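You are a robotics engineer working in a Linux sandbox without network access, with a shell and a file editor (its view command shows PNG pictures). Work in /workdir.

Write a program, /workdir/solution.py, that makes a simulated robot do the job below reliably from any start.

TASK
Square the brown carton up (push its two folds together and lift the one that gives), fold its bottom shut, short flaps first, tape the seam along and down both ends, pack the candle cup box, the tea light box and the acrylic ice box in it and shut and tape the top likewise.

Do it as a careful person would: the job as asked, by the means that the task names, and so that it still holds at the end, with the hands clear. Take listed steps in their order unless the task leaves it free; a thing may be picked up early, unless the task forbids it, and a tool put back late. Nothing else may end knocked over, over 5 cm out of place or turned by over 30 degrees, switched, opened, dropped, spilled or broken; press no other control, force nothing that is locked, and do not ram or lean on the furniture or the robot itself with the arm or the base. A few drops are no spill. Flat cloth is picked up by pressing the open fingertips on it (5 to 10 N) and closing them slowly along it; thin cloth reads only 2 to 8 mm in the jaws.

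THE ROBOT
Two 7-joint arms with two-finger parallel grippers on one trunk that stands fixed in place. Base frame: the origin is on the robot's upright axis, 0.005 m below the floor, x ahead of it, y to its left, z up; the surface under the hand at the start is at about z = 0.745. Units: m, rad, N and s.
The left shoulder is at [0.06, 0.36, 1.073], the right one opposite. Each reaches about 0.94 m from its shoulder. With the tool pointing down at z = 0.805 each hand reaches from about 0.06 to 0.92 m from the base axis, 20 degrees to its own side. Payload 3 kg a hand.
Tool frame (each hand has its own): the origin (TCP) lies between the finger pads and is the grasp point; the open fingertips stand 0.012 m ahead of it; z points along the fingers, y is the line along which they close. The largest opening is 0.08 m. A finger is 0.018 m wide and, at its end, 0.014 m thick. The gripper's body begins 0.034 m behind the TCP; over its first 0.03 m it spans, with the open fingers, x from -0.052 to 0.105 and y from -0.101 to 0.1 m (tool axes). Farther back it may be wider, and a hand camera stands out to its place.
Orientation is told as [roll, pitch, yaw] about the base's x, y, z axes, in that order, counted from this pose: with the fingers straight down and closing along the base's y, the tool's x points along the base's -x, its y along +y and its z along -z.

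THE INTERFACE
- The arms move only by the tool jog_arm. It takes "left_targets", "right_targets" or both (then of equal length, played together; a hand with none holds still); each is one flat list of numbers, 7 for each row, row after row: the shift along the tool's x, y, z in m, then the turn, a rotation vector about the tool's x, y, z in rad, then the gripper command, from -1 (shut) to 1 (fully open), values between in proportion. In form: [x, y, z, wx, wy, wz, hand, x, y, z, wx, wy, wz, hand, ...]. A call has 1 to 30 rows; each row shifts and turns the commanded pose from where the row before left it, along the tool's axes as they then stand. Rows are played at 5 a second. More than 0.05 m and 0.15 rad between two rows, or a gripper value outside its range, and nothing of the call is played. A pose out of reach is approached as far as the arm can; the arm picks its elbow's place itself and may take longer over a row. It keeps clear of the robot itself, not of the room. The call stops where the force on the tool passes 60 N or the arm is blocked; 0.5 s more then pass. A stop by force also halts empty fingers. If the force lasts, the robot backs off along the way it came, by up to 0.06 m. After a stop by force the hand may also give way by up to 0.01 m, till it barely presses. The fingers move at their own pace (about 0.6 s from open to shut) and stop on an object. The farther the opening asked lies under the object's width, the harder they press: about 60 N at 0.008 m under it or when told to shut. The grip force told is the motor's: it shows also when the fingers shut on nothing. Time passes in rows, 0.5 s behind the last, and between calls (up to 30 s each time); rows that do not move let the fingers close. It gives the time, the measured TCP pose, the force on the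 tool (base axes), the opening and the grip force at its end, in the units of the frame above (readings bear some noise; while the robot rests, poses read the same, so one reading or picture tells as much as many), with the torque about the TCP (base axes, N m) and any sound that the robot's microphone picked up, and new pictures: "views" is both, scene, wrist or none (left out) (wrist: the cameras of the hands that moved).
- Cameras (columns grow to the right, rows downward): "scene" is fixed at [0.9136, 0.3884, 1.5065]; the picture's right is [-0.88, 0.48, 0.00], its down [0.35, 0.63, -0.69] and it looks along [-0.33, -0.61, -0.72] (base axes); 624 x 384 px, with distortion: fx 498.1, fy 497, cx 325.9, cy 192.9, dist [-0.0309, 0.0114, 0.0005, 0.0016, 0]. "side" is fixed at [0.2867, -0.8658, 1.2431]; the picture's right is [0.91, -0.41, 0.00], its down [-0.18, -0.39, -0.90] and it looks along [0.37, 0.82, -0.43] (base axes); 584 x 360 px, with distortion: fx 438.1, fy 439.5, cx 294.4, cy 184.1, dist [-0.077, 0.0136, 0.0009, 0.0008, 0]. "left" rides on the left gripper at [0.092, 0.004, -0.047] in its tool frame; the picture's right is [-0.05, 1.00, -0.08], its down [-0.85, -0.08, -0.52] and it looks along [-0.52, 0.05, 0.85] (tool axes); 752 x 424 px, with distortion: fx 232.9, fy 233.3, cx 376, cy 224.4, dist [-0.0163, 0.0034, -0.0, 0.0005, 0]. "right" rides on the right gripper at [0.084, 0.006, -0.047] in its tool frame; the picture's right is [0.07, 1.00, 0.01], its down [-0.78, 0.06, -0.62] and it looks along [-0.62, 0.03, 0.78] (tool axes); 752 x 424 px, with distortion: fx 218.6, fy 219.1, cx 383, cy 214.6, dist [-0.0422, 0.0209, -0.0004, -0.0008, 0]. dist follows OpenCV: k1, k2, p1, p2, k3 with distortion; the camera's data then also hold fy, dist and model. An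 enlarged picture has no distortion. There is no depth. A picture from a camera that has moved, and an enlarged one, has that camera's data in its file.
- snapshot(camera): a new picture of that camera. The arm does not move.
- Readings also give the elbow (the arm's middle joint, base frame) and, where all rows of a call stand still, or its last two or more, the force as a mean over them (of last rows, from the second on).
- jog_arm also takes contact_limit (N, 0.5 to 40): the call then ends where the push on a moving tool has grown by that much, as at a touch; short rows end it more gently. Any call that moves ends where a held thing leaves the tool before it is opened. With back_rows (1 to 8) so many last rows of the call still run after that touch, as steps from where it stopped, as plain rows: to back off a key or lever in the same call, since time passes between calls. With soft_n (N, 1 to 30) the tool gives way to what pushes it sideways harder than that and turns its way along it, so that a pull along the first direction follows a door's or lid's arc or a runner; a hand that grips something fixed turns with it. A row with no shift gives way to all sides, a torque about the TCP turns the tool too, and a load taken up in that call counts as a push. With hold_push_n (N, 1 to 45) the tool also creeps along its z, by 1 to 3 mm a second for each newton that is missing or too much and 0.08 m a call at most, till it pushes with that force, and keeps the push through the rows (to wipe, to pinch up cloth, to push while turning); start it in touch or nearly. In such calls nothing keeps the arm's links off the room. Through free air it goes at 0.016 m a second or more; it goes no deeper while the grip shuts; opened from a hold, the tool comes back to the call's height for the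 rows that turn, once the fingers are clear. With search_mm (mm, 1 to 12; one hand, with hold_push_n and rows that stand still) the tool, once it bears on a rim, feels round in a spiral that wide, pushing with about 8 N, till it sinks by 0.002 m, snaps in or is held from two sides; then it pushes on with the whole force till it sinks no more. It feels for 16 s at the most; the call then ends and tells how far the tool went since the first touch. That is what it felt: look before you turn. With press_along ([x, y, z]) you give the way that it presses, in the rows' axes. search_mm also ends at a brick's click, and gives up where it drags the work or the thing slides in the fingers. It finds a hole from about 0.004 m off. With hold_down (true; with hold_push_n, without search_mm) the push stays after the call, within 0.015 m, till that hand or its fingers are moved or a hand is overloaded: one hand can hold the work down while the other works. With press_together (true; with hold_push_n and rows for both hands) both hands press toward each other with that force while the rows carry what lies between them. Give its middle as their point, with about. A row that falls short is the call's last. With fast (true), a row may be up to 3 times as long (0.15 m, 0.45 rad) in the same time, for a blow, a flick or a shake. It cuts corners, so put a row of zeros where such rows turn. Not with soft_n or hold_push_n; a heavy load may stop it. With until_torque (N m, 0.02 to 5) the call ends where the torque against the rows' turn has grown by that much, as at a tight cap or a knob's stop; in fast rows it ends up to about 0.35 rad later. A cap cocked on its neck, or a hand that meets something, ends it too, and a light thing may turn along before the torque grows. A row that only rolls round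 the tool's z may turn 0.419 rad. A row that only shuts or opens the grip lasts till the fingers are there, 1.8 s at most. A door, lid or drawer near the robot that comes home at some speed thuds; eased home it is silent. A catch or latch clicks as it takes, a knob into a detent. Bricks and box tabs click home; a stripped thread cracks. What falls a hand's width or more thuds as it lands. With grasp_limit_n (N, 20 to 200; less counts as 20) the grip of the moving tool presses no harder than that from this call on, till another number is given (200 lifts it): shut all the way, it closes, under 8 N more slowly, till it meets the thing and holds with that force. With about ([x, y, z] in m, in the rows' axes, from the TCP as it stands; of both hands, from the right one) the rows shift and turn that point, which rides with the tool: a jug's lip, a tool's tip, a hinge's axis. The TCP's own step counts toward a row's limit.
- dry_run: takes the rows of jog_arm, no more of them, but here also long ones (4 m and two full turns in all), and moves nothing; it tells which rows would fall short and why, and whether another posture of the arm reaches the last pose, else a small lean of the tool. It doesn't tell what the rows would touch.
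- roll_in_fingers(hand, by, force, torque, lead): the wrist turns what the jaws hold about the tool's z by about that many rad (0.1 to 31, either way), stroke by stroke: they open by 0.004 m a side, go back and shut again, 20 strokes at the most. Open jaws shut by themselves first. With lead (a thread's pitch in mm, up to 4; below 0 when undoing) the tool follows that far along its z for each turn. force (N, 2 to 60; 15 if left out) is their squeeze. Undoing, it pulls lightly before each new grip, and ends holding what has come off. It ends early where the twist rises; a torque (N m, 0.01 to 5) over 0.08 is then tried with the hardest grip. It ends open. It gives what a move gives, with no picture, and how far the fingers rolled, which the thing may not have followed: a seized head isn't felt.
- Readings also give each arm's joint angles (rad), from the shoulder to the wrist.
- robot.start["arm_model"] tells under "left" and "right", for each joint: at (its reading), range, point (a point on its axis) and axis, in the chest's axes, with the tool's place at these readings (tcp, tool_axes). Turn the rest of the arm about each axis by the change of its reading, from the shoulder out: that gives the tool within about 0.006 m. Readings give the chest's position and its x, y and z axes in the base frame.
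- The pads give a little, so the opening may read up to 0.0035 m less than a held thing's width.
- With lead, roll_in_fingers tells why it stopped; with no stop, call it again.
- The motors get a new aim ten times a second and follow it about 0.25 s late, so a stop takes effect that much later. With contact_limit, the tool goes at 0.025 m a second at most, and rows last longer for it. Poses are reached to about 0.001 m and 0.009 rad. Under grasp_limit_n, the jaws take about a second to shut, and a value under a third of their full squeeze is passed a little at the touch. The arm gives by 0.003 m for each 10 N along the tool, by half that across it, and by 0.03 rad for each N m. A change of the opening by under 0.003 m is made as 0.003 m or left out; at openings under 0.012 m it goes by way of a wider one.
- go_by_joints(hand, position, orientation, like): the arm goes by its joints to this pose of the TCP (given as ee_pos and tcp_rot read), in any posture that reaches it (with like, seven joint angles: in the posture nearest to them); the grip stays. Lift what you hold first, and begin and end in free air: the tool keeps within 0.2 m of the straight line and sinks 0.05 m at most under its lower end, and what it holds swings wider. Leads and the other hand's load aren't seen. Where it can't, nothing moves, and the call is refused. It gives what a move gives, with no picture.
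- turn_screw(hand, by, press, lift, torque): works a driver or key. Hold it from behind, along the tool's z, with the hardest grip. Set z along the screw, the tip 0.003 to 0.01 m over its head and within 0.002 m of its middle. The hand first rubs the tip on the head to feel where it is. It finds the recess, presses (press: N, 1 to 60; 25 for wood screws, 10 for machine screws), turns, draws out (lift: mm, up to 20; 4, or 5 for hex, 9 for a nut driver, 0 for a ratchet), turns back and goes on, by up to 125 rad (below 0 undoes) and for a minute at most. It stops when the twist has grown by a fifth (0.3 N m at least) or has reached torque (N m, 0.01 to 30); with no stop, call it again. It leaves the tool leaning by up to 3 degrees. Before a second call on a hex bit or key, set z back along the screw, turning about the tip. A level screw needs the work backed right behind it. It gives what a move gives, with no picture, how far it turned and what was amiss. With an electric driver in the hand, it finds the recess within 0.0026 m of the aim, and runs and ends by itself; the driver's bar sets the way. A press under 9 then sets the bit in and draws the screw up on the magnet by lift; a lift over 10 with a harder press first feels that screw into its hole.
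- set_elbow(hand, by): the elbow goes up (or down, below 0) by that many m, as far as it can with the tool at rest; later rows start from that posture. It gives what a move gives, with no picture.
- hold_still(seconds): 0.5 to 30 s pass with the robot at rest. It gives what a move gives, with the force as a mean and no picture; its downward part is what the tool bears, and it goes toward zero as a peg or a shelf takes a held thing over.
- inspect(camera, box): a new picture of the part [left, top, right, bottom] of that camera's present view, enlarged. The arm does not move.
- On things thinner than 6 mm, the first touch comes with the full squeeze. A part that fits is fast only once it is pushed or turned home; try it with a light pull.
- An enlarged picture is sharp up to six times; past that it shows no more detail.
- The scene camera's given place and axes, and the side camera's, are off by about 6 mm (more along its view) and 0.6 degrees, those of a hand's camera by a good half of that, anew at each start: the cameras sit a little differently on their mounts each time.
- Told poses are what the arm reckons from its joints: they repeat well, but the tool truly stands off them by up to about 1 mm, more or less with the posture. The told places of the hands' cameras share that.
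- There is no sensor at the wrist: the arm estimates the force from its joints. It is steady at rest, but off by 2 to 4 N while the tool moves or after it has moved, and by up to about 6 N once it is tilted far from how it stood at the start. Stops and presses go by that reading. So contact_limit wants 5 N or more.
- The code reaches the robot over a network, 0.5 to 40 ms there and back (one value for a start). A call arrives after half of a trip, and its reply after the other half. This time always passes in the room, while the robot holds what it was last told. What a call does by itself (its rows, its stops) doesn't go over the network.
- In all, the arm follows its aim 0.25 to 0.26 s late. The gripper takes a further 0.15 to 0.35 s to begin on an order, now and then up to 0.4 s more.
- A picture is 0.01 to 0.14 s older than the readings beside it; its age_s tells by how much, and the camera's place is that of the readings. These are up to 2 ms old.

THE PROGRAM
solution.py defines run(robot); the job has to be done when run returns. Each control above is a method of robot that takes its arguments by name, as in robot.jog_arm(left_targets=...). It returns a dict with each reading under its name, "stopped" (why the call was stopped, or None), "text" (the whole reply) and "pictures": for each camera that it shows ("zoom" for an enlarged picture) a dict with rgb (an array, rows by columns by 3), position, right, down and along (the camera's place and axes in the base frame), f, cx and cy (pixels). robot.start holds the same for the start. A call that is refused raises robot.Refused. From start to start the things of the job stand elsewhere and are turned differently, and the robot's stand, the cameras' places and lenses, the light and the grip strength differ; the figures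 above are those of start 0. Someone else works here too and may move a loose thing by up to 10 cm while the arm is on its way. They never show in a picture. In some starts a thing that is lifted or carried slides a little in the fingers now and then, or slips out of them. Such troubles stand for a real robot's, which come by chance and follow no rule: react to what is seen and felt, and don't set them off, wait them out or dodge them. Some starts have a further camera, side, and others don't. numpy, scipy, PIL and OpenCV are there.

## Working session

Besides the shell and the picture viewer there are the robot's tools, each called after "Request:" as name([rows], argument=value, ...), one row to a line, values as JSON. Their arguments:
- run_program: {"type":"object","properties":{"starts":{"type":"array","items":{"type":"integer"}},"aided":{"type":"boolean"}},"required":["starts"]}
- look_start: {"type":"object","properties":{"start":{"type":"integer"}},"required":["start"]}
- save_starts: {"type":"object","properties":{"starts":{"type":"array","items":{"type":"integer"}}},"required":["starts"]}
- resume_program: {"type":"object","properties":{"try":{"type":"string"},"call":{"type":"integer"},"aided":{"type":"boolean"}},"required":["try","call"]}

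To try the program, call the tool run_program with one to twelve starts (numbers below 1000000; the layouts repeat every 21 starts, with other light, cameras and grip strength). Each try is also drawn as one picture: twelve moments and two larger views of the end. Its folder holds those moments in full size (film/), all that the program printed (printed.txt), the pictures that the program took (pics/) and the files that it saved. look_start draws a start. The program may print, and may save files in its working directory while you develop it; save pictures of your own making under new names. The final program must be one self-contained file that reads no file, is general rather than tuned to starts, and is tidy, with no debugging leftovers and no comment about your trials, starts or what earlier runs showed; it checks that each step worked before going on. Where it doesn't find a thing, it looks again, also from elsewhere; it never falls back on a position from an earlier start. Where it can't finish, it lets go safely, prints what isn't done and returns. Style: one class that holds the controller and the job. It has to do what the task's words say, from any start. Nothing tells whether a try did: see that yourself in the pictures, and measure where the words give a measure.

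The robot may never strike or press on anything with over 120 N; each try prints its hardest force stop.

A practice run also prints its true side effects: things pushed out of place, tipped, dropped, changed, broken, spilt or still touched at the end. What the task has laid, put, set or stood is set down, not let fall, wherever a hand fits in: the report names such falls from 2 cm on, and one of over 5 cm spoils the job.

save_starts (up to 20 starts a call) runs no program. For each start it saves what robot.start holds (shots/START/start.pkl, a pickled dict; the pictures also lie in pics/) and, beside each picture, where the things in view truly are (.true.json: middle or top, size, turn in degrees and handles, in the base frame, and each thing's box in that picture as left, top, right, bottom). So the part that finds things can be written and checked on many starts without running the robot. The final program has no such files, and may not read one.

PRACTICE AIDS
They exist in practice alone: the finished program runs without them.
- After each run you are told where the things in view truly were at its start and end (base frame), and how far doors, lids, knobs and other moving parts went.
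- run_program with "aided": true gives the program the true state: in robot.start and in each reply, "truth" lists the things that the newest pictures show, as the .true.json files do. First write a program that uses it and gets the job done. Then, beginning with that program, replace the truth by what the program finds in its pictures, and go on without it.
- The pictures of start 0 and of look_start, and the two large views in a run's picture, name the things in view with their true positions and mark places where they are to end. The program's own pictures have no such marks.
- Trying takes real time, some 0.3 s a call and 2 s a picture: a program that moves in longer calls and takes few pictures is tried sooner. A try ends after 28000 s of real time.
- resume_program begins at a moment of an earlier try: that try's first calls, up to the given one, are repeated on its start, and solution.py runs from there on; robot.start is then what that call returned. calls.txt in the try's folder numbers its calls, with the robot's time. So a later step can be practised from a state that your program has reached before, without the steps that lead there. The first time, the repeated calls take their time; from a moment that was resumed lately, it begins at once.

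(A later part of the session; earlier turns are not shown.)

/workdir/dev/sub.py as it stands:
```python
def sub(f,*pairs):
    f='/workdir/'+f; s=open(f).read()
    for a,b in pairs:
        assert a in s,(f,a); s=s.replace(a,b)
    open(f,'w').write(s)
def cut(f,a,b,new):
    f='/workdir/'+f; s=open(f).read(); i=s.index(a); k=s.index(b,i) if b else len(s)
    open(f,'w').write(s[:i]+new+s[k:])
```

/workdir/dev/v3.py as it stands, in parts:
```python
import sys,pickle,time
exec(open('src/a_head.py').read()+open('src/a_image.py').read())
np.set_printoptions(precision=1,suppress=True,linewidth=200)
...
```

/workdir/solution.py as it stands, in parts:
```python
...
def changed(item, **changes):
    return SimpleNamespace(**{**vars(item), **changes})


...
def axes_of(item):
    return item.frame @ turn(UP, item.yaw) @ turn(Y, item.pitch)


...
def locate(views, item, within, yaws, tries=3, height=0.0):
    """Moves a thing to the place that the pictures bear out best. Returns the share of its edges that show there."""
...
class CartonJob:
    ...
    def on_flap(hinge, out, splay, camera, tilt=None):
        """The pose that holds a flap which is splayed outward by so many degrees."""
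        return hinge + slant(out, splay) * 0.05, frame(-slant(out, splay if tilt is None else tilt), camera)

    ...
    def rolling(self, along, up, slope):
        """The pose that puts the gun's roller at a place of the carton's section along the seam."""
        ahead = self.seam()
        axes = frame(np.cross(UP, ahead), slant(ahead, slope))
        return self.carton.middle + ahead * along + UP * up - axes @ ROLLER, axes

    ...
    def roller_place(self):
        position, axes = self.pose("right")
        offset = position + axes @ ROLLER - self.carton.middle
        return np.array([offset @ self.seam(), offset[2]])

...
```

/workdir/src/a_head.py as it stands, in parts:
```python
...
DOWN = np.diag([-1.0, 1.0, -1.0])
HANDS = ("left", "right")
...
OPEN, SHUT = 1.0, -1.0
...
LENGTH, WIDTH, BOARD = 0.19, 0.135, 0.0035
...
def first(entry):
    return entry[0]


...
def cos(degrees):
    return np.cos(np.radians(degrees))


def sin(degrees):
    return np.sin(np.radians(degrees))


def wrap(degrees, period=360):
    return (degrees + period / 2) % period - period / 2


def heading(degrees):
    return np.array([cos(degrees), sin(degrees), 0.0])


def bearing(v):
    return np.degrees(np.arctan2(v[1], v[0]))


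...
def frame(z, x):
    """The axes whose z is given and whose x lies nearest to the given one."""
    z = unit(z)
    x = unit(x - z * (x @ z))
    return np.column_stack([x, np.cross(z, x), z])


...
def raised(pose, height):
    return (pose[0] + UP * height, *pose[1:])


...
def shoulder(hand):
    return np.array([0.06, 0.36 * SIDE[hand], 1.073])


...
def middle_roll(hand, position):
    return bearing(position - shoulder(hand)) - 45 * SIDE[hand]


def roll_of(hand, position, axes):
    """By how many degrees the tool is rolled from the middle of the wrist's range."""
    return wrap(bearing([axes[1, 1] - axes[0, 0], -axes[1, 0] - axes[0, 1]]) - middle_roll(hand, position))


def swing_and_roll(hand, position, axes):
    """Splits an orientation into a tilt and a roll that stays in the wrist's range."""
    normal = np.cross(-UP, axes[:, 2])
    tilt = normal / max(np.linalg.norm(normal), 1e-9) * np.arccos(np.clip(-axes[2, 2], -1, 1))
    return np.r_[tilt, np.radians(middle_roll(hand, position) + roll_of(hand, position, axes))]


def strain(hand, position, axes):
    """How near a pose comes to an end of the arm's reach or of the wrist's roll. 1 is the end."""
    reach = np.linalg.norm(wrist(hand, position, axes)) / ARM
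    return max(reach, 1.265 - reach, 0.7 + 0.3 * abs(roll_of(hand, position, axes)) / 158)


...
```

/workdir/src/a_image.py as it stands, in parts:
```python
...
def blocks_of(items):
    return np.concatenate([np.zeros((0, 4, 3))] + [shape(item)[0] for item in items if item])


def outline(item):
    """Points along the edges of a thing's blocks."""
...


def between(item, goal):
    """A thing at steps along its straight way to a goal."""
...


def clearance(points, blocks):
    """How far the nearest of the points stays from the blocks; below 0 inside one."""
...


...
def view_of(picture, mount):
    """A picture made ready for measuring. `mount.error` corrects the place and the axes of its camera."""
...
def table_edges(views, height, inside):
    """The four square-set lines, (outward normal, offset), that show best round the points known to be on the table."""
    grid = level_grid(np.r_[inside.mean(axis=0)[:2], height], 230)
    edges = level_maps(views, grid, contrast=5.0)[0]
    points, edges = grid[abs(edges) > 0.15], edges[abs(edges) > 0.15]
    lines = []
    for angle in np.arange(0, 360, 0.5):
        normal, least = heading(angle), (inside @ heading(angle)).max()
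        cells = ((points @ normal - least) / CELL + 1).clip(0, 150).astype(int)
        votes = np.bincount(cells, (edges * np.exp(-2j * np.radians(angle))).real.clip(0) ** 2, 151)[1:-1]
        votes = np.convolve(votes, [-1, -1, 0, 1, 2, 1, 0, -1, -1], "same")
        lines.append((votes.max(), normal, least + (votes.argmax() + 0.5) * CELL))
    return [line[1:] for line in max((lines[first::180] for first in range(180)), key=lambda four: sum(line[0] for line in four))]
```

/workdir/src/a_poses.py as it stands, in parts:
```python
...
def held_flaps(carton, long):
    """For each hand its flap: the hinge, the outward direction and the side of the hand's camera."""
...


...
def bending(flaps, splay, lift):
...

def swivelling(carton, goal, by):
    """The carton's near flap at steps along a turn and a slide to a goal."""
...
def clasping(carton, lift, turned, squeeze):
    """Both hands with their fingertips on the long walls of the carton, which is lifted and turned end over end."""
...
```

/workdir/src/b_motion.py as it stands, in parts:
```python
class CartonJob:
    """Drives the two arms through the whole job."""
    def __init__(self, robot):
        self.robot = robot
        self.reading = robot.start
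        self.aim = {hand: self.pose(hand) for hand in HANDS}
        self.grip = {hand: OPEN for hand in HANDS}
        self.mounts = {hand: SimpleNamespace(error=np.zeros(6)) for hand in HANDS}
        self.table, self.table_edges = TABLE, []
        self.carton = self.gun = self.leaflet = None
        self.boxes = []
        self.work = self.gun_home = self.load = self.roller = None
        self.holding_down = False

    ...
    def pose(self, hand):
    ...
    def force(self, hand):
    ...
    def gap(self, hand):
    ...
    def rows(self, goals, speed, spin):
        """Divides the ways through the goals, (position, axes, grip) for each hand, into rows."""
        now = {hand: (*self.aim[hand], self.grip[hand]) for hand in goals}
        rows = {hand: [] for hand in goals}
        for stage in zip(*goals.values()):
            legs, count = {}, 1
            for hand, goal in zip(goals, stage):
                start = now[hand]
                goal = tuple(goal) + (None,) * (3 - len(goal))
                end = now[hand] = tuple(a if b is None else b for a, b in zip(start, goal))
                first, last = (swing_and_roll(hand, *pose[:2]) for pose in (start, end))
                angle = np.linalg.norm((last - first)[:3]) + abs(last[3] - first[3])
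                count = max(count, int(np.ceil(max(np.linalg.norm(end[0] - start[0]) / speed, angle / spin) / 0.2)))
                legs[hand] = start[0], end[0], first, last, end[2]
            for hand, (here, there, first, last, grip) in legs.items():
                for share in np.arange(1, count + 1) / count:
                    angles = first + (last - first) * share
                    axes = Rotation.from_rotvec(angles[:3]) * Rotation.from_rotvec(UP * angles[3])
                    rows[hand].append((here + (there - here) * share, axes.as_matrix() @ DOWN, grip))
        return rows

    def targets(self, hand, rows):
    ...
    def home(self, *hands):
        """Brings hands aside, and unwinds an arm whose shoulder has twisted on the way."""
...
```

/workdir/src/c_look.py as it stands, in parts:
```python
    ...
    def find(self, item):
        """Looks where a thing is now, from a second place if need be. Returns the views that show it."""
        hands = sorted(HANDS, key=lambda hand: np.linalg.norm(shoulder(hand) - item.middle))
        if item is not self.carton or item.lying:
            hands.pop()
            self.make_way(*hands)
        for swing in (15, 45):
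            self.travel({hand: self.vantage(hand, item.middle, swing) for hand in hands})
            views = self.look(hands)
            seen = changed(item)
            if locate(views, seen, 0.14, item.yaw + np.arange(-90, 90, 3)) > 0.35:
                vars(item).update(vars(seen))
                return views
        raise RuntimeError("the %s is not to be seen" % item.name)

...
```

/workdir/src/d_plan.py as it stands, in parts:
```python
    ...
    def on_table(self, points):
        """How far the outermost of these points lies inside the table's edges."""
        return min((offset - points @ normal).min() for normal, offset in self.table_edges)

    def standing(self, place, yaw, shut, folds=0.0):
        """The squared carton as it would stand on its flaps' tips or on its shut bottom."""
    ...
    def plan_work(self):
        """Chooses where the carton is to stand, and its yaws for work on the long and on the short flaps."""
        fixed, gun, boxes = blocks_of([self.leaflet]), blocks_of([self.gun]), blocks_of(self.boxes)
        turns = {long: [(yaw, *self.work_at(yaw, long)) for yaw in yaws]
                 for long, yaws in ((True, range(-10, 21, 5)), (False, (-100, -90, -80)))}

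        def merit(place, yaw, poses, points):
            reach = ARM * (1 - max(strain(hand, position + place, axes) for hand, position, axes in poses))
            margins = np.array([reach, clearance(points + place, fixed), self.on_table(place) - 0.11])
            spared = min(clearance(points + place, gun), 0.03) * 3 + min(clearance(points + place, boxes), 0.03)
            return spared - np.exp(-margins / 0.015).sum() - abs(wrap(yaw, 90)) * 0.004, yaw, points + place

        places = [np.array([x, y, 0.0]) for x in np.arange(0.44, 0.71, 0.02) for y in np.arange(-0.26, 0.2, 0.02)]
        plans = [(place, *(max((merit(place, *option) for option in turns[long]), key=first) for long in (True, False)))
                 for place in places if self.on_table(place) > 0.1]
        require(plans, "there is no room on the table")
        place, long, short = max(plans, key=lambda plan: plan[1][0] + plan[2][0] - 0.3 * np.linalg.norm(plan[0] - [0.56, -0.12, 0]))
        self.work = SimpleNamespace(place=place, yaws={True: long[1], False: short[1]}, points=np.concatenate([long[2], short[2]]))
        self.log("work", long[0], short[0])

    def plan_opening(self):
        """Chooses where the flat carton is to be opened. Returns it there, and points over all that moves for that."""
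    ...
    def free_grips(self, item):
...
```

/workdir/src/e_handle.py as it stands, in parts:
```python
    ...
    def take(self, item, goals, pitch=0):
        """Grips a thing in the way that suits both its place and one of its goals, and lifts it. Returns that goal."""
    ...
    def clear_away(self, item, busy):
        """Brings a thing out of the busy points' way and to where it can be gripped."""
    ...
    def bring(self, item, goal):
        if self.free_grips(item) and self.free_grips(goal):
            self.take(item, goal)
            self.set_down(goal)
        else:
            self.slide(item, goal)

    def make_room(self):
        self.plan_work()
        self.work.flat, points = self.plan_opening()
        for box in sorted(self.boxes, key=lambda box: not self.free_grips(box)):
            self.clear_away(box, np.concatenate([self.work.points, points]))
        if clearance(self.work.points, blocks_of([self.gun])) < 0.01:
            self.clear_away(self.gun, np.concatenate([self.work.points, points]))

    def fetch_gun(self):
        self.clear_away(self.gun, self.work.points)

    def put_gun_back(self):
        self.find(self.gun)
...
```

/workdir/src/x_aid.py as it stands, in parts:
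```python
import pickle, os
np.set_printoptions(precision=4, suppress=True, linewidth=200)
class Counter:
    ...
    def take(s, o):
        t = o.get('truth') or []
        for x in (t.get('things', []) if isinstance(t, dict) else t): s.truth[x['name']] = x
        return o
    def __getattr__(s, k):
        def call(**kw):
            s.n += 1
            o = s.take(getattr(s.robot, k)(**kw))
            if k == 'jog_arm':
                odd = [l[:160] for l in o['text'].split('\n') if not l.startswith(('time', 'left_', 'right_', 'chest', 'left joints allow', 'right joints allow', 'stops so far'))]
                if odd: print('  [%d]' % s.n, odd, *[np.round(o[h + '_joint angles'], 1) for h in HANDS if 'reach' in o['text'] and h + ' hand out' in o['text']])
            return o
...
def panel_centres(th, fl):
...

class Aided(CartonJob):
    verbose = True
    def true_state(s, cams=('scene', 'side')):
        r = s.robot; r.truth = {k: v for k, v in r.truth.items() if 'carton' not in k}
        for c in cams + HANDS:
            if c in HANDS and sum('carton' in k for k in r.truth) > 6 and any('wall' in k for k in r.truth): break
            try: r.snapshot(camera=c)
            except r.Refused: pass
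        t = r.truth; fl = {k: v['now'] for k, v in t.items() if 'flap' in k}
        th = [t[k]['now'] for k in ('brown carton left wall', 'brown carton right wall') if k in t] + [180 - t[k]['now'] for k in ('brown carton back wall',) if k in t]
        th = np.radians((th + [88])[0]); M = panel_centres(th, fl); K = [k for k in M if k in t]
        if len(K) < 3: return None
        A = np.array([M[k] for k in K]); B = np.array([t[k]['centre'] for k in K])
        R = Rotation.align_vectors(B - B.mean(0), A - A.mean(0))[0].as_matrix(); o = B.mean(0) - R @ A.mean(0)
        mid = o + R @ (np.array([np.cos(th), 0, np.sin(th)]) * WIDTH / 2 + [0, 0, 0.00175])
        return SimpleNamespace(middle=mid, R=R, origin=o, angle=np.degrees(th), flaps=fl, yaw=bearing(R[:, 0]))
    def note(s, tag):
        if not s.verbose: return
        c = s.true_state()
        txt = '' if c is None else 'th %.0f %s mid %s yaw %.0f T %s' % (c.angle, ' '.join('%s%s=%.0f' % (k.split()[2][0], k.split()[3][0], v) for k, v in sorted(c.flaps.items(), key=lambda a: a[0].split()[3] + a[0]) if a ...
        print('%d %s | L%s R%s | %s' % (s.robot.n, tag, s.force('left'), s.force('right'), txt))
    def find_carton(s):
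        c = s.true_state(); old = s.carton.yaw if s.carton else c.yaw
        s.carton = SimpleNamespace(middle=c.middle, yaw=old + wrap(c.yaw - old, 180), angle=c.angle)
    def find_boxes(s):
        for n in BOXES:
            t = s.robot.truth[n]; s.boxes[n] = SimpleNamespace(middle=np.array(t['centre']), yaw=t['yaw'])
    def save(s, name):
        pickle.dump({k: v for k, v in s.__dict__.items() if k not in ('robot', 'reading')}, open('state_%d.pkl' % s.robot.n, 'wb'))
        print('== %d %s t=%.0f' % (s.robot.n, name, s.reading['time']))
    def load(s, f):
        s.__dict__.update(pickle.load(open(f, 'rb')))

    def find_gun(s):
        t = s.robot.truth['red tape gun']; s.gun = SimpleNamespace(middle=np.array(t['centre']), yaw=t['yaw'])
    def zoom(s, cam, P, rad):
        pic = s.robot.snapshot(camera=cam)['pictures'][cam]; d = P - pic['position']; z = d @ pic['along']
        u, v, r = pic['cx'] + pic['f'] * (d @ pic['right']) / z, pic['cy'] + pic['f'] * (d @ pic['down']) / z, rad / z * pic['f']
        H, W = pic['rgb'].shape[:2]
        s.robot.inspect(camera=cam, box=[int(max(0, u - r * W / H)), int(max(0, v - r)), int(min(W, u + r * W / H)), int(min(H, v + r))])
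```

View /workdir/tmp/a.png

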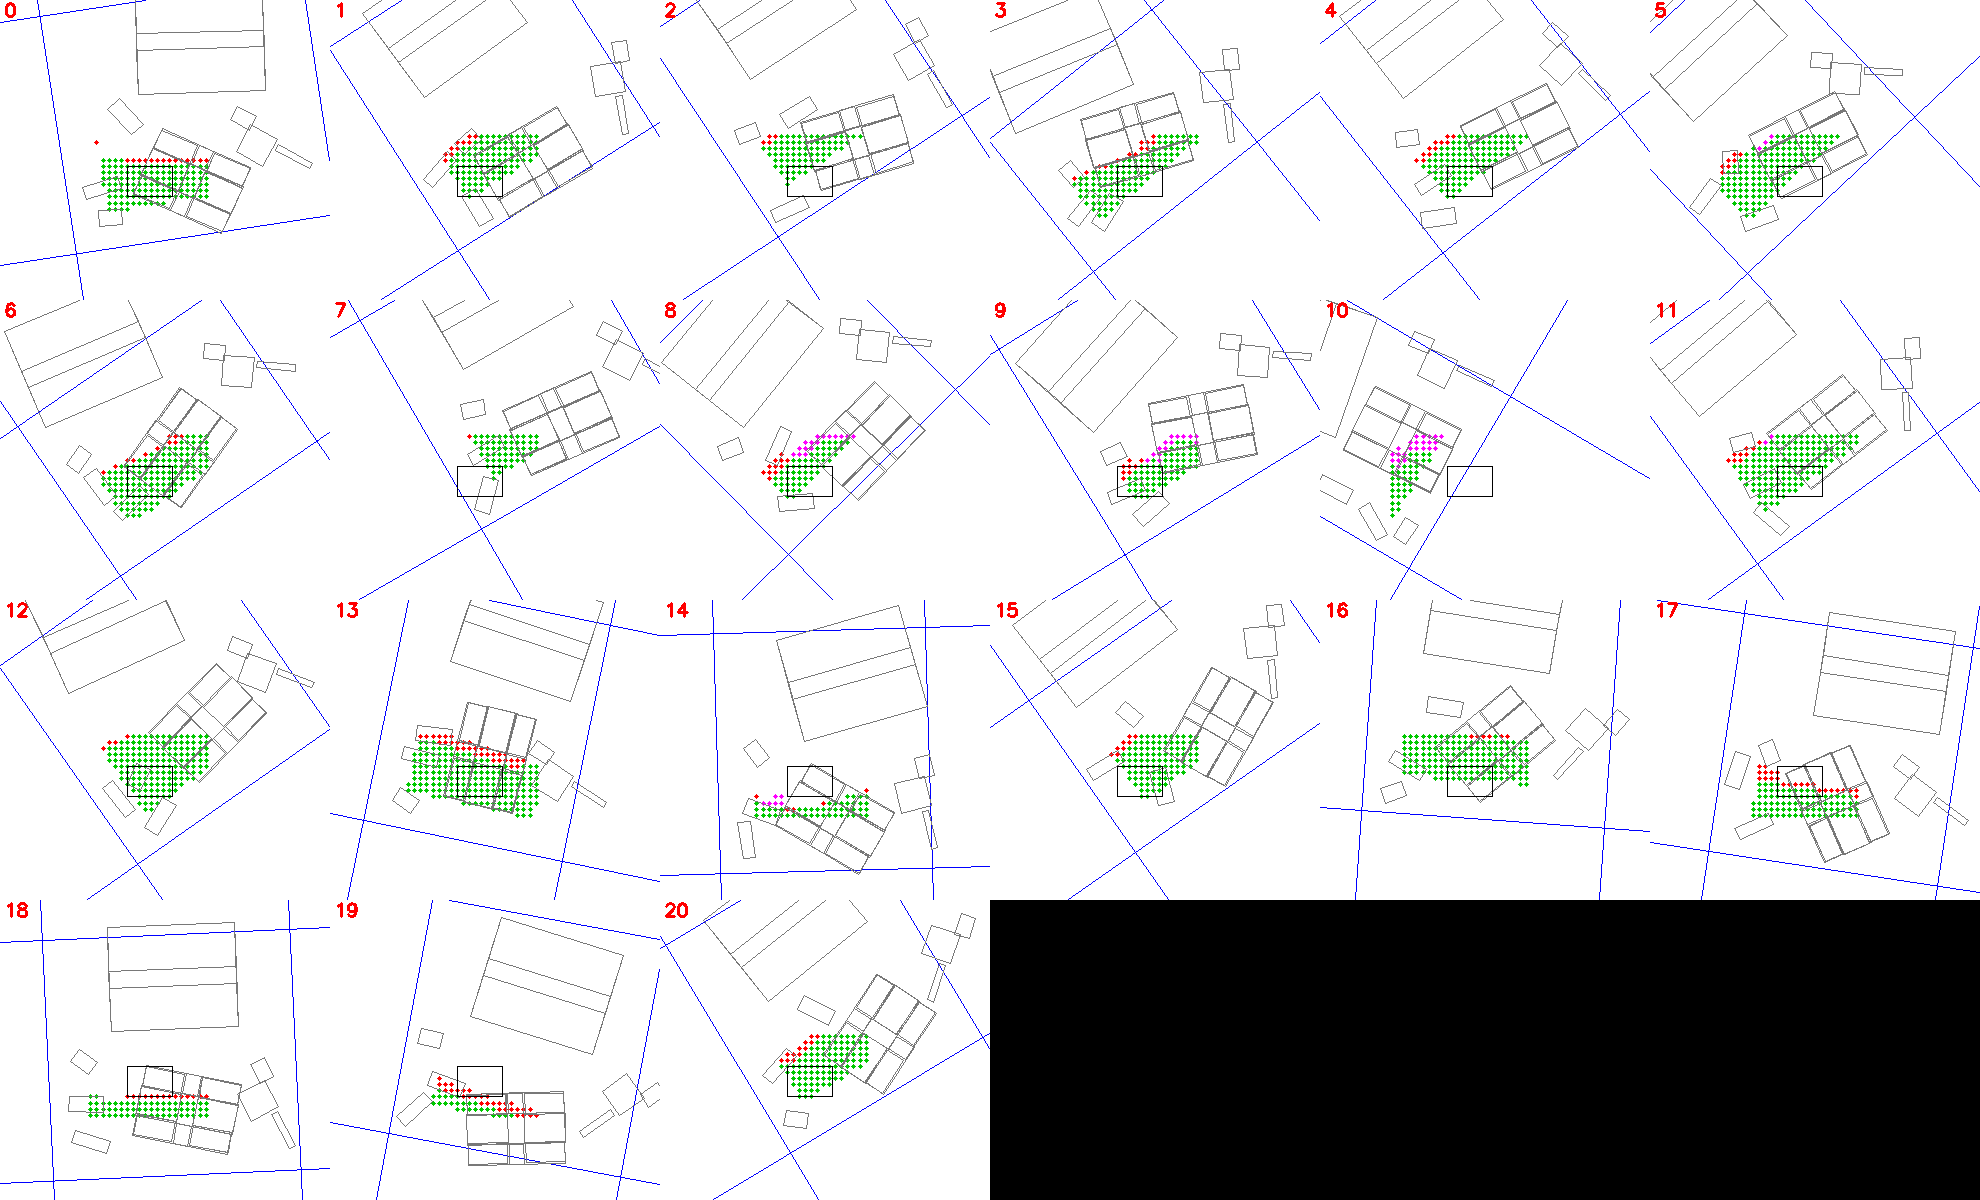

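```bash
cd /workdir && cat dev/t2.py; python3 - <<'E'
import sys; sys.path.insert(0,'dev')
from sub import *
sub('src/e_handle.py',("self.take(item, goal)\n","self.take(item, [goal])\n"))
sub('src/a_head.py',('''def swing_and_roll(hand, position, axes):
    """Splits an orientation into a tilt and a roll that stays in the wrist's range."""''','''def swing_and_roll(hand, position, axes, before):
    """Splits an orientation into a tilt and a roll that stays in the wrist's range, or close to the roll before."""'''),
('''    return np.r_[tilt, np.radians(middle_roll(hand, position) + roll_of(hand, position, axes))]''',
'''    roll = np.radians(middle_roll(hand, position) + roll_of(hand, position, axes))
    step = wrap(roll - before, 2 * np.pi)
    return np.r_[tilt, before + step if abs(step) < 0.4 else roll]'''))
sub('src/b_motion.py',('''                first, last = (swing_and_roll(hand, *pose[:2]) for pose in (start, end))
''','''                first = swing_and_roll(hand, *start[:2], self.wound[hand])
                last = swing_and_roll(hand, *end[:2], first[3])
                self.wound[hand] = last[3]
'''),('''        self.grip = {hand: OPEN for hand in HANDS}
''','''        self.grip = {hand: OPEN for hand in HANDS}
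        self.wound = {hand: 0.0 for hand in HANDS}
'''))
cut('src/x_aid.py','class Aided',None,'''class Aided(CartonJob):
    snaps = True
    def true_state(s, cams=('scene', 'side')):
        r = s.robot
        if cams: r.truth = {k: v for k, v in r.truth.items() if 'carton' not in k}
        for c in cams:
            try: r.snapshot(camera=c)
            except r.Refused: pass
        t = r.truth if cams else r.last; fl = {k: v['now'] for k, v in t.items() if 'flap' in k}
        th = [t[k]['now'] for k in ('brown carton left wall', 'brown carton right wall') if k in t] + [180 - t[k]['now'] for k in ('brown carton back wall',) if k in t]
        th = np.radians((th + [88.88])[0]); M = panel_centres(th, fl); K = [k for k in M if k in t]
        if len(K) < 3: return None
        A = np.array([M[k] for k in K]); B = np.array([t[k]['centre'] for k in K])
        R = Rotation.align_vectors(B - B.mean(0), A - A.mean(0))[0].as_matrix(); o = B.mean(0) - R @ A.mean(0)
        mid = o + R @ (np.array([np.cos(th), 0, np.sin(th)]) * WIDTH / 2 + [0, 0, 0.00175])
        return SimpleNamespace(middle=mid, R=R, origin=o + R[:, 2] * 0.00175, angle=np.degrees(th), flaps=fl, yaw=bearing(R[:, 0]))
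    def told(s, c):
        return '' if c is None else 'th %.1f %s mid %s yaw %.1f T %s' % (c.angle, ' '.join('%s%s=%.0f' % (k.split()[2][0], k.split()[3][0], v) for k, v in sorted(c.flaps.items(), key=lambda a: a[0].split()[3] + a[0]) if abs(v) > 2), np.round(c.middle, 3), c.yaw, np.round(c.R[:, 1], 2))
    def off(s, i):
        if i.name == 'carton':
            c = s.true_state(())
            if c is None: return 'at %s %.1f ang %.1f' % (np.round(i.middle, 3), i.yaw, i.angle)
            return 'off %s yaw %.1f ang %.1f' % (np.round((i.middle - (c.origin if i.lying else c.middle)) * 1000), wrap(i.yaw - c.yaw, 180), i.angle)
        t = s.robot.last.get('red tape gun' if i.name == 'tape gun' else i.name)
        if not t: return 'at %s %.1f' % (np.round(i.middle, 3), i.yaw)
        m = np.array(t['centre']) - (i.name == 'tape gun') * (heading(t['yaw']) * 0.037 + heading(t['yaw'] + 90) * 0.0168)
        return 'off %s yaw %.1f' % (np.round((i.middle - m) * 1000), wrap(bearing(axes_of(i)[:, 0]) - t['yaw'], 180))
    def log(s, tag, *a):
        if tag == 'approach': txt = '%s %s | there %s | gain %.2f' % (a[0].name, s.off(a[0]), s.off(a[1]), a[3])
        elif tag == 'found': txt = '%s %s support %.2f' % (a[0].name, s.off(a[0]), a[1])
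        elif tag == 'load': txt = '%s %s pitch %.1f shift %s support %.2f gap %.4f' % (a[0].name, s.off(a[0]), a[0].pitch, np.round(1000 * (s.pose(s.load.hand)[1].T @ (a[0].middle - s.pose(s.load.hand)[0]) - s.load.offset), 1), a[1], s.gap(s.load.hand))
        elif tag == 'carton': txt = '%s folds %s || %s' % (s.off(s.carton), np.round(s.carton.folds), s.told(s.true_state(())))
        elif tag == 'work': txt = '%s %s %s' % (s.work.place, s.work.yaws, np.round(a, 2))
        elif tag == 'roll': txt = '%s %s R%s L%s' % (np.round(s.roller, 4), s.roller_place(), s.force('right'), s.force('left'))
        else: txt = '%s L%s R%s | %s' % (' '.join(str(np.round(x, 4)) for x in a), s.force('left'), s.force('right'), s.told(s.true_state()) if s.snaps else '')
        say('%d %s: %s' % (s.robot.n, tag, txt))
    def look(s, hands=HANDS):
        views = CartonJob.look(s, hands)
        pics = [{**v.picture, 'hand': h, 'rgb': cv2.imencode('.png', v.picture['rgb'])[1]} for v, h in zip(views, hands)]
        if s.work: pickle.dump(dict(pics=pics, truth=s.robot.last, state=s.state()), open('look_%d.pkl' % s.robot.n, 'wb'))
        return views
    def state(s):
        return {k: v for k, v in s.__dict__.items() if k not in ('robot', 'reading', 'skip', 'until')}
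    done, skip, until = 0, 0, 99
    def insist(s, step, *a):
        if s.skip: s.skip -= 1; return
        if s.done >= s.until: raise RuntimeError('until')
        CartonJob.insist(s, step, *a); s.done += 1
        pickle.dump(s.state(), open('state_%d.pkl' % s.robot.n, 'wb'))
        say('== %d step %d %s t=%.0f' % (s.robot.n, s.done, step.__name__, s.reading['time']))
    def recover(s):
        say('TROUBLE ' + ' < '.join('%s:%d' % (f.name, f.lineno) for f in traceback.extract_tb(sys.exc_info()[2])[:0:-1]), sys.exc_info()[1])
        if not s.robot.retry: raise RuntimeError('no retry')
        CartonJob.recover(s)


def say(*a):
    with open('log.txt', 'a') as f: print(*a, file=f)


def begin(robot, retry=False):
    j = Aided(Counter(robot, BASE)); j.robot.retry = retry; j.snaps = bool(robot.start.get('truth')) or BASE > 0
    if STATE: j.__dict__.update(pickle.loads(zlib.decompress(base64.b64decode(STATE)))); j.skip = j.done
    return j
''')
sub('src/x_aid.py',('import pickle, os','import pickle, os, sys, traceback, zlib, base64'),
("""        for x in (t.get('things', []) if isinstance(t, dict) else t): s.truth[x['name']] = x
""","""        t = {x['name']: x for x in (t.get('things', []) if isinstance(t, dict) else t)}
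        if o.get('pictures') or 'last' not in s.__dict__: s.last = t; s.truth.update(t)
"""),("if odd: print(","odd = [l for l in odd if 'icture' not in l]\n                if odd: say("))
sub('src/c_look.py',('''            if locate(views, seen, 0.14, item.yaw + np.arange(-90, 90, 3)) > 0.35:
''','''            support = locate(views, seen, 0.14, item.yaw + np.arange(-90, 90, 3))
            self.log("found", seen, support)
            if support > 0.35:
'''))
E
cat > dev/mk.sh <<'E'
#!/bin/bash
# usage: mk.sh test.py [run call]
cd /workdir; cat src/[a-w]_*.py src/x_aid.py "$1" > solution.py
if [ -n "$2" ]; then python3 -c "
import sys,zlib,base64,glob
f=glob.glob('runs/$2/**/state_$3.pkl',recursive=True)[0]
print('BASE=$3;STATE=%r'%base64.b64encode(zlib.compress(open(f,'rb').read())))" >> solution.py; else echo "BASE=0;STATE=None" >> solution.py; fi
python3 -m py_compile solution.py
E
cat > dev/t5.py <<'E'

def run(robot):
    j=begin(robot); j.home(*HANDS)
    def ok(h,P):
        rows=j.rows({h:P},3,4.5)[h]
        assert len(rows)<=30
        try: return 'short' not in robot.dry_run(**{h+'_targets':j.targets(h,rows)})['text']
        except robot.Refused as e: say(e); return False
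    for y in (0.14,0.07,0,-0.07,-0.14):
        for x in (0.46,0.5,0.54,0.58,0.62):
            out={}
            for yaw in (-10,0,10,20):
                def add(k,v): out[k]=out.get(k,'')+'.#'[v]
                C=[j.standing([x,y],yaw,s) for s in (False,True)]; S=[changed(c,yaw=yaw-90) for c in C]
                for n,c in zip('BT',C):
                    g=lambda *a:(rolling(c,*a).middle,rolling(c,*a).frame@DOWN)
                    add('tape'+n,ok('right',[(np.array([0.6,-0.3,j.table+0.36]),g(0,0,-70)[1])]+[g(*a) for a in ((.14,.12,10),(.14,.007,10),(.1,.066,10),(-.005,.06,10),(-.085,.06,-45),(-.117,.064,-62),(-.106,.005,-65),(-.106,.005,-24))]))
                for h in HANDS:
                    add('flip'+h[0],ok(h,[clasping(C[0],*a)[h] for a in ((0.12,0,-.03),(0,0,-.03),(.06,0,0),(.06,60,0),(.06,120,0),(.06,180,0),(-.05,180,0),(-.05,180,-.03),(.17,180,-.06))]))
                add('swiv',all(ok('left',[raised(on_flap(*f[0],12),0.07)]+[on_flap(*a,12) for a in f[::3]+f[-1:]]) for f in (swivelling(S[0],S[0].middle,90),swivelling(C[1],C[1].middle,90),swivelling(S[1],S[1].middle,90))))
                add('splay',all(ok(h,[bending(held_flaps(c,l),*a)[h] for a in ((22,0),(60,.01),(107,.08),(55,0))]) for c,l in ((C[1],True),(S[1],False)) for h in HANDS))
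            say(x,y,*['%s %s'%kv for kv in out.items()])
E
dev/mk.sh dev/t5.py; python3 - <<'E'
import pickle
d=pickle.load(open('/workdir/shots/0/start.pkl','rb')) if __import__('os').path.exists('/workdir/shots/0/start.pkl') else None
print(d['arm_model'] if d else None)
E
```

```text
def gun_pose(mid,S,x,z,a):
    N=np.cross(UP,S); u=-UP*cos(a)-S*sin(a); R=frame(N,-u)
    return (mid+S*x+UP*z-R@ROLLER,R)
def dry(j,hand,way):
    rows=j.rows({hand:way},2.0,3.0)[hand]
    o=j.robot.dry_run(**{hand+'_targets':j.targets(j.aim[hand],rows[:30])})
    return o['text'],len(rows)
def run(robot):
    j=Aided(Counter(robot,0)); j.table=0.74
    j.home(*HANDS); j.move({'left':(np.array([0.4,0.55,1.1]),)})
    j.move({'right':(np.array([0.52,-0.42,1.1]),gun_pose(np.zeros(3),X,0,0,-70)[1])}); print(j.reading['right_joint angles'])
    log=open('dry.txt','w'); Ys=(40,30,20,10,0,-10,-20,-30); print(Ys)
    for y in(0.05,-0.05,-0.15,-0.25):
        for x in(0.46,0.49,0.52,0.55,0.58,0.62,0.66):
            s=''
            for h in(0.119,0.054):
                for yaw in Ys:
                    way=[gun_pose(np.array([x,y,0.74+h]),heading(yaw),*a) for a in((.13,.11,5),(.104,.007,5),(.104,.066,5),(-.005,.0635,5),(-.088,.062,-45),(-.117,.064,-56),(-.106,.005,-56),(-.107,.005,-32))]
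                    t,n=dry(j,'right',way); log.write('%s %s %s %s %d %s\n'%(x,y,h,yaw,n,t.replace('\n',' | ')))
                    s+='.' if 'short' in t else '#'
                s+=' '
            print(x,y,s)
{'left': {'at': [0.25674, 0.0199, 0.08849, 2.20522, -0.00209, 0.9163, 0.34558], 'range': [[-2.86234, 2.86234], [-1.72788, 1.72788], [-2.86234, 2.86234], [0.10472, 3.03687], [-2.86234, 2.86234], [-0.57596, 3.12414], [-3.64774, 2.07694]], 'point': [[0.06, 0.36, 0.0], [0.06, 0.36, 0.0], [0.0661, 0.3584, 0.3159], [0.1437, 0.3305, 0.3143], [0.4776, 0.2101, 0.1461], [0.4776, 0.2101, 0.1461], [0.5604, 0.1802, 0.0391]], 'axis': [[0.0, 0.0, -1.0], [0.2539, 0.9672, 0.0], [-0.0193, 0.0051, -0.9998], [0.3383, 0.941, -0.0018], [-0.7463, 0.2695, 0.6086], [0.3396, 0.9406, 0.0], [-0.0002, 0.0001, 1.0]], 'slides': [False, False, False, False, False, False, False], 'tcp': [0.5604, 0.1802, -0.0609], 'tool_axes': [[-1.0, 0.001, -0.0002], [0.001, 1.0, -0.0001], [0.0002, -0.0001, -1.0]]}, 'right': {'at': [0.08482, 0.10158, 0.03124, 2.1766, -0.00262, 0.86376, 0.11851], 'range': [[-2.86234, 2.86234], [-1.72788, 1.72788], [-2.86234, 2.86234], [0.10472, 3.03687], [-2.86234, 2.86234], [-0.57596, 3.12414], [-3.64774, 2.07694]], 'point': [[0.06, -0.36, 0.0], [0.06, -0.36, 0.0], [0.0919, -0.3573, 0.3144], [0.1735, -0.3478, 0.306], [0.5166, -0.3073, 0.1192], [0.5166, -0.3073, 0.1192], [0.6039, -0.2968, 0.0122]], 'axis': [[0.0, 0.0, 1.0], [-0.0847, 0.9964, 0.0], [0.1011, 0.0086, 0.9948], [-0.1156, 0.9933, 0.0032], [0.7548, 0.0899, -0.6498], [-0.1173, 0.9931, 0.0011], [-0.0005, 0.0011, -1.0]], 'slides': [False, False, False, False, False, False, False], 'tcp': [0.6039, -0.2967, -0.0878], 'tool_axes': [[-1.0, 0.0009, 0.0005], [0.0009, 1.0, 0.0011], [-0.0005, 0.0011, -1.0]]}}
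```

Request:
run_program(starts=[0])

```text
start 0: the program ran to its end; ended at 9 s after 1070 calls; force stops 0; side effects: none; picture: runs/054_start0/film.png
truly, at the start (base frame, m): brown carton middle [0.578, -0.151, 0.747], turned -114.0 degrees; candle cup box middle [0.765, 0.006, 0.766], turned -137.0 degrees; brown carton inside top [0.537, -0.133, 0.816], turned -114.0 degrees; tea light box middle [0.529, 0.085, 0.764], turned 107.0 degrees; acrylic ice box middle [0.431, 0.057, 0.765], turned -87.0 degrees; brown carton back top flap middle [0.601, -0.309, 0.755], turned to 0.0 degrees (shut 90.0, open 0.0); brown carton right top flap middle [0.587, -0.333, 0.749], turned to -0.0 degrees (shut 90.0, open 0.0); brown carton back wall middle [0.523, -0.275, 0.755], turned to 178.0 degrees (shut 90.0, open 0.0); brown carton right wall middle [0.512, -0.3, 0.749], turned to 2.0 degrees (shut 90.0, open 0.0); red tape gun middle [0.661, -0.464, 0.774], turned 61.0 degrees; brown carton front top flap middle [0.655, -0.185, 0.747], turned to 0.0 degrees (shut 90.0, open 0.0); brown carton left top flap middle [0.663, -0.158, 0.753], turned to 0.0 degrees (shut 90.0, open 0.0); brown carton back bottom flap middle [0.445, -0.241, 0.755], turned to 0.0 degrees (shut 90.0, open 0.0); brown carton left wall middle [0.589, -0.126, 0.753], turned to 2.0 degrees (shut 90.0, open 0.0); brown carton right bottom flap middle [0.438, -0.267, 0.749], turned to -0.0 degrees (shut 90.0, open 0.0); brown carton front bottom flap middle [0.5, -0.117, 0.747], turned to 0.0 degrees (shut 90.0, open 0.0)
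truly, at the end (base frame, m): brown carton middle [0.578, -0.151, 0.747], turned -114.0 degrees; candle cup box middle [0.765, 0.006, 0.766], turned -137.0 degrees; brown carton inside top [0.537, -0.133, 0.816], turned -114.0 degrees; tea light box middle [0.529, 0.085, 0.764], turned 107.0 degrees; acrylic ice box middle [0.431, 0.057, 0.765], turned -87.0 degrees; red tape gun middle [0.661, -0.464, 0.774], turned 61.0 degrees; brown carton right wall middle [0.512, -0.3, 0.749], turned to 2.0 degrees (shut 90.0, open 0.0); brown carton right top flap middle [0.587, -0.333, 0.749], turned to -0.0 degrees (shut 90.0, open 0.0); brown carton back wall middle [0.523, -0.275, 0.755], turned to 178.0 degrees (shut 90.0, open 0.0); brown carton back top flap middle [0.601, -0.309, 0.755], turned to 0.0 degrees (shut 90.0, open 0.0); brown carton right bottom flap middle [0.438, -0.267, 0.749], turned to -0.0 degrees (shut 90.0, open 0.0); brown carton back bottom flap middle [0.445, -0.241, 0.755], turned to 0.0 degrees (shut 90.0, open 0.0)
truly, parts that move: brown carton back top flap turns from 90 (shut) to 0 (open) degrees: 0 at the start, 0 to 0 on the way, 0 at the end; brown carton right top flap turns from 90 (shut) to 0 (open) degrees: -0 at the start, -0 to -0 on the way, -0 at the end; brown carton back wall turns from 90 (shut) to 0 (open) degrees: 178 at the start, 178 to 178 on the way, 178 at the end; brown carton right wall turns from 90 (shut) to 0 (open) degrees: 2 at the start, 2 to 2 on the way, 2 at the end; brown carton front top flap turns from 90 (shut) to 0 (open) degrees: 0 at the start, 0 to 0 on the way, 0 at the end; brown carton left top flap turns from 90 (shut) to 0 (open) degrees: 0 at the start, 0 to 0 on the way, 0 at the end; brown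 carton back bottom flap turns from 90 (shut) to 0 (open) degrees: 0 at the start, 0 to 0 on the way, 0 at the end; brown carton left wall turns from 90 (shut) to 0 (open) degrees: 2 at the start, 2 to 2 on the way, 2 at the end
```

```bash
cd /workdir && find runs/054_start0 -type f | grep -v film/ | head; cat $(find runs/054_start0 -name log.txt)
```

```text
runs/054_start0/log.txt
runs/054_start0/calls.txt
runs/054_start0/solution.py
runs/054_start0/printed.txt
runs/054_start0/pics/000_scene.png
runs/054_start0/pics/000_left.json
runs/054_start0/pics/000_left.png
runs/054_start0/pics/000_scene.json
runs/054_start0/pics/000_right.png
runs/054_start0/pics/000_side.json
0.46 0.14 tapeB ..## tapeT ..## flipl #### flipr ..## swiv #### splay ####
0.5 0.14 tapeB ..## tapeT ..## flipl #### flipr #### swiv #### splay ####
0.54 0.14 tapeB ..#. tapeT ..#. flipl #### flipr #### swiv #### splay ####
0.58 0.14 tapeB .#.. tapeT .#.. flipl #### flipr .### swiv #### splay ####
0.62 0.14 tapeB .... tapeT .... flipl #### flipr .### swiv #### splay ####
0.46 0.07 tapeB ..## tapeT ..## flipl ###. flipr .### swiv #### splay ####
0.5 0.07 tapeB .### tapeT .### flipl ###. flipr .### swiv #### splay ####
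0.54 0.07 tapeB .### tapeT .### flipl ###. flipr .### swiv #### splay ####
0.58 0.07 tapeB .##. tapeT .##. flipl #### flipr #### swiv #### splay ####
0.62 0.07 tapeB .#.. tapeT .#.. flipl #### flipr #### swiv #### splay ####
0.46 0 tapeB .##. tapeT .### flipl ##.. flipr #### swiv #### splay ####
0.5 0 tapeB .### tapeT .### flipl ###. flipr #### swiv #### splay ####
0.54 0 tapeB .### tapeT .### flipl #### flipr #### swiv #### splay ####
0.58 0 tapeB ###. tapeT ###. flipl #### flipr #### swiv #### splay ####
0.62 0 tapeB ##.. tapeT ##.. flipl ###. flipr #### swiv #.## splay ####
0.46 -0.07 tapeB .... tapeT ##.# flipl ##.. flipr #### swiv #### splay ####
0.5 -0.07 tapeB #..# tapeT ##.# flipl ##.. flipr #### swiv #### splay ####
0.54 -0.07 tapeB #### tapeT #### flipl ##.. flipr #### swiv #### splay ####
0.58 -0.07 tapeB #### tapeT #### flipl #### flipr #### swiv #.## splay ####
0.62 -0.07 tapeB ##.. tapeT ##.. flipl #### flipr #### swiv #... splay ####
0.46 -0.14 tapeB .... tapeT ...# flipl #... flipr #### swiv #### splay ####
0.5 -0.14 tapeB ...# tapeT #..# flipl ##.. flipr #### swiv #.## splay ####
0.54 -0.14 tapeB ..## tapeT #.## flipl ##.. flipr #### swiv #... splay ####
0.58 -0.14 tapeB #### tapeT #### flipl ##.. flipr #### swiv .... splay ####
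0.62 -0.14 tapeB ###. tapeT ###. flipl ##.# flipr #### swiv .... splay ####
```

```bash
cd /workdir && python3 - <<'E'
import sys; sys.path.insert(0,'dev')
from sub import *
sub('src/a_head.py',("max(reach, 1.265 - reach, 0.7 + 0.3 * abs(roll_of(hand, position, axes)) / 158)","max(reach, 1.24 - reach, 0.7 + 0.3 * abs(roll_of(hand, position, axes)) / (190 + 32 * axes[2, 2]))"))
sub('src/a_image.py',('''"""The four square-set lines, (outward normal, offset), that show best round the points known to be on the table."""''','''"""Up to four square-set lines, (outward normal, offset), that show clearly round the points known to be on the table."""'''),
('''    return [line[1:] for line in max((lines[first::180] for first in range(180)), key=lambda four: sum(line[0] for line in four))]''',
'''    best = max((lines[start::180] for start in range(180)), key=lambda four: sum(map(first, four)))
    return [(normal, offset) for votes, normal, offset in best if votes > 100]'''))
sub('src/d_plan.py',("return min((offset - points @ normal).min() for normal, offset in self.table_edges)","return min([1.0] + [(offset - points @ normal).min() for normal, offset in self.table_edges])"),
("((True, range(-10, 21, 5)), (False, (-100, -90, -80)))","((True, (0, 5, 10)), (False, (-100, -90, -80)))"),
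("for x in np.arange(0.44, 0.71, 0.02) for y in np.arange(-0.26, 0.2, 0.02)]","for x in np.arange(0.45, 0.65, 0.015) for y in np.arange(-0.14, 0.17, 0.02)]"),
("0.3 * np.linalg.norm(plan[0] - [0.56, -0.12, 0])","np.linalg.norm(plan[0] - X * 0.56)"))
cut('src/e_handle.py','    def make_room','    def fetch_gun','''    def make_room(self):
        self.plan_work()
        self.work.flat, points = self.plan_opening()
        busy, inward = np.concatenate([self.work.points, points]), (shoulder("right") - self.gun.middle) * [1, 1, 0]
        fetched = changed(self.gun, middle=self.gun.middle + inward * max(1 - 0.6 / np.linalg.norm(inward), 0))
        lane = [outline(step) + Y * aside for step in between(self.gun, fetched) for aside in (-0.06, 0, 0.06)]
        for box in sorted(self.boxes, key=lambda box: not self.free_grips(box)):
            self.clear_away(box, np.concatenate([busy, *lane]))
        if clearance(self.work.points, blocks_of([self.gun])) < 0.01:
            self.clear_away(self.gun, busy)

''')
E
cat > tmp/g.py <<'E'
import sys,pickle,glob
exec(''.join(open(f).read() for f in sorted(glob.glob('src/a_*.py'))))
S={}
for k in range(21):
    d=pickle.load(open('data/s%d.pkl'%k,'rb')); t=d['truth']; I,M=pickle.load(open('tmp/fit%d.pkl'%k,'rb')); V=[view_of(v,M[v['hand']]) for v in d['views']]; T=t['candle cup box']['foot_top_z'][0]
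    E=table_edges(V,T,np.array([i.middle for i in I])); S[k]=(T,I,E); print(k,len(E),end=' | ')
pickle.dump(S,open('data/scenes.pkl','wb'))
E
python3 tmp/g.py; time python3 dev/p1.py
```

```text
0 2 | 1 2 | 2 2 | 3 2 | 4 2 | 5 2 | 6 2 | 7 2 | 8 2 | 9 2 | 10 2 | 11 2 | 12 2 | 13 2 | 14 2 | 15 2 | 16 2 | 17 2 | 18 2 | 19 2 | 20 2 | 0 [0.56 0.  ] [0, -90]  [-0.2   0.07] can tea acr 17s
2 [ 0.62 -0.02] [0, -80]  [-0.14  0.03] !!there is no room for the candle cup box 42s
1 [ 0.62 -0.04] [0, -80]  [-0.14  0.02] can tea acr 65s
4 [ 0.57 -0.02] [0, -90]  [-0.17  0.04] can tea acr tap(slide) 34s
5 [0.59 0.02] [5, -90]  [-0.17  0.07] can tea acr tap(slide) 8s
3 [0.57 0.  ] [0, -90]  [-0.21  0.07] acr can(slide) can tea 82s
6 [ 0.56 -0.02] [0, -90]  [-0.18  0.06] can tea acr tap(slide) 79s
7 [ 0.62 -0.12] [5, -80]  [-0.52 -0.03] can !!there is no room for the tea light box 53s
8 [0.56 0.  ] [0, -90]  [-0.22  0.06] can tea acr(slide) acr tap(slide) 52s
9 [ 0.59 -0.06] [0, -80]  [-0.31  0.  ] can !!there is no room for the tea light box 65s
11 [0.57 0.  ] [0, -90]  [-0.18  0.07] can tea acr 27s
10 [0.54 0.16] [5, -90]  [-0.39  0.04] can tea acr tap(slide) tap 55s
13 [ 0.57 -0.02] [0, -80]  [-0.27 -0.04] can tea acr tap 22s
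12 [ 0.62 -0.04] [0, -80]  [-0.12  0.03] tea acr tap(slide) 38s
14 [0.47 0.08] [10, -90]  [-0.44 -0.02] can tea acr 19s
16 [0.62 0.  ] [0, -80]  [-0.24 -0.  ] tea acr can(slide) !!there is no room for the candle cup box 40s
17 [0.56 0.02] [0, -90]  [-0.3   0.04] can tea acr 29s
18 [0.45 0.06] [5, -90]  [-0.36  0.07] can tea acr 28s
15 [ 0.6  -0.06] [0, -80]  [-0.19  0.01] can tea acr tap(slide) 128s
19 [0.51 0.02] [0, -90]  [-0.37  0.06] can tea acr 44s
20 [ 0.6  -0.04] [0, -80]  [-0.17  0.02] can tea acr tap(slide) 68s
real	8m40.956s
user	16m2.504s
sys	0m0.627s
```

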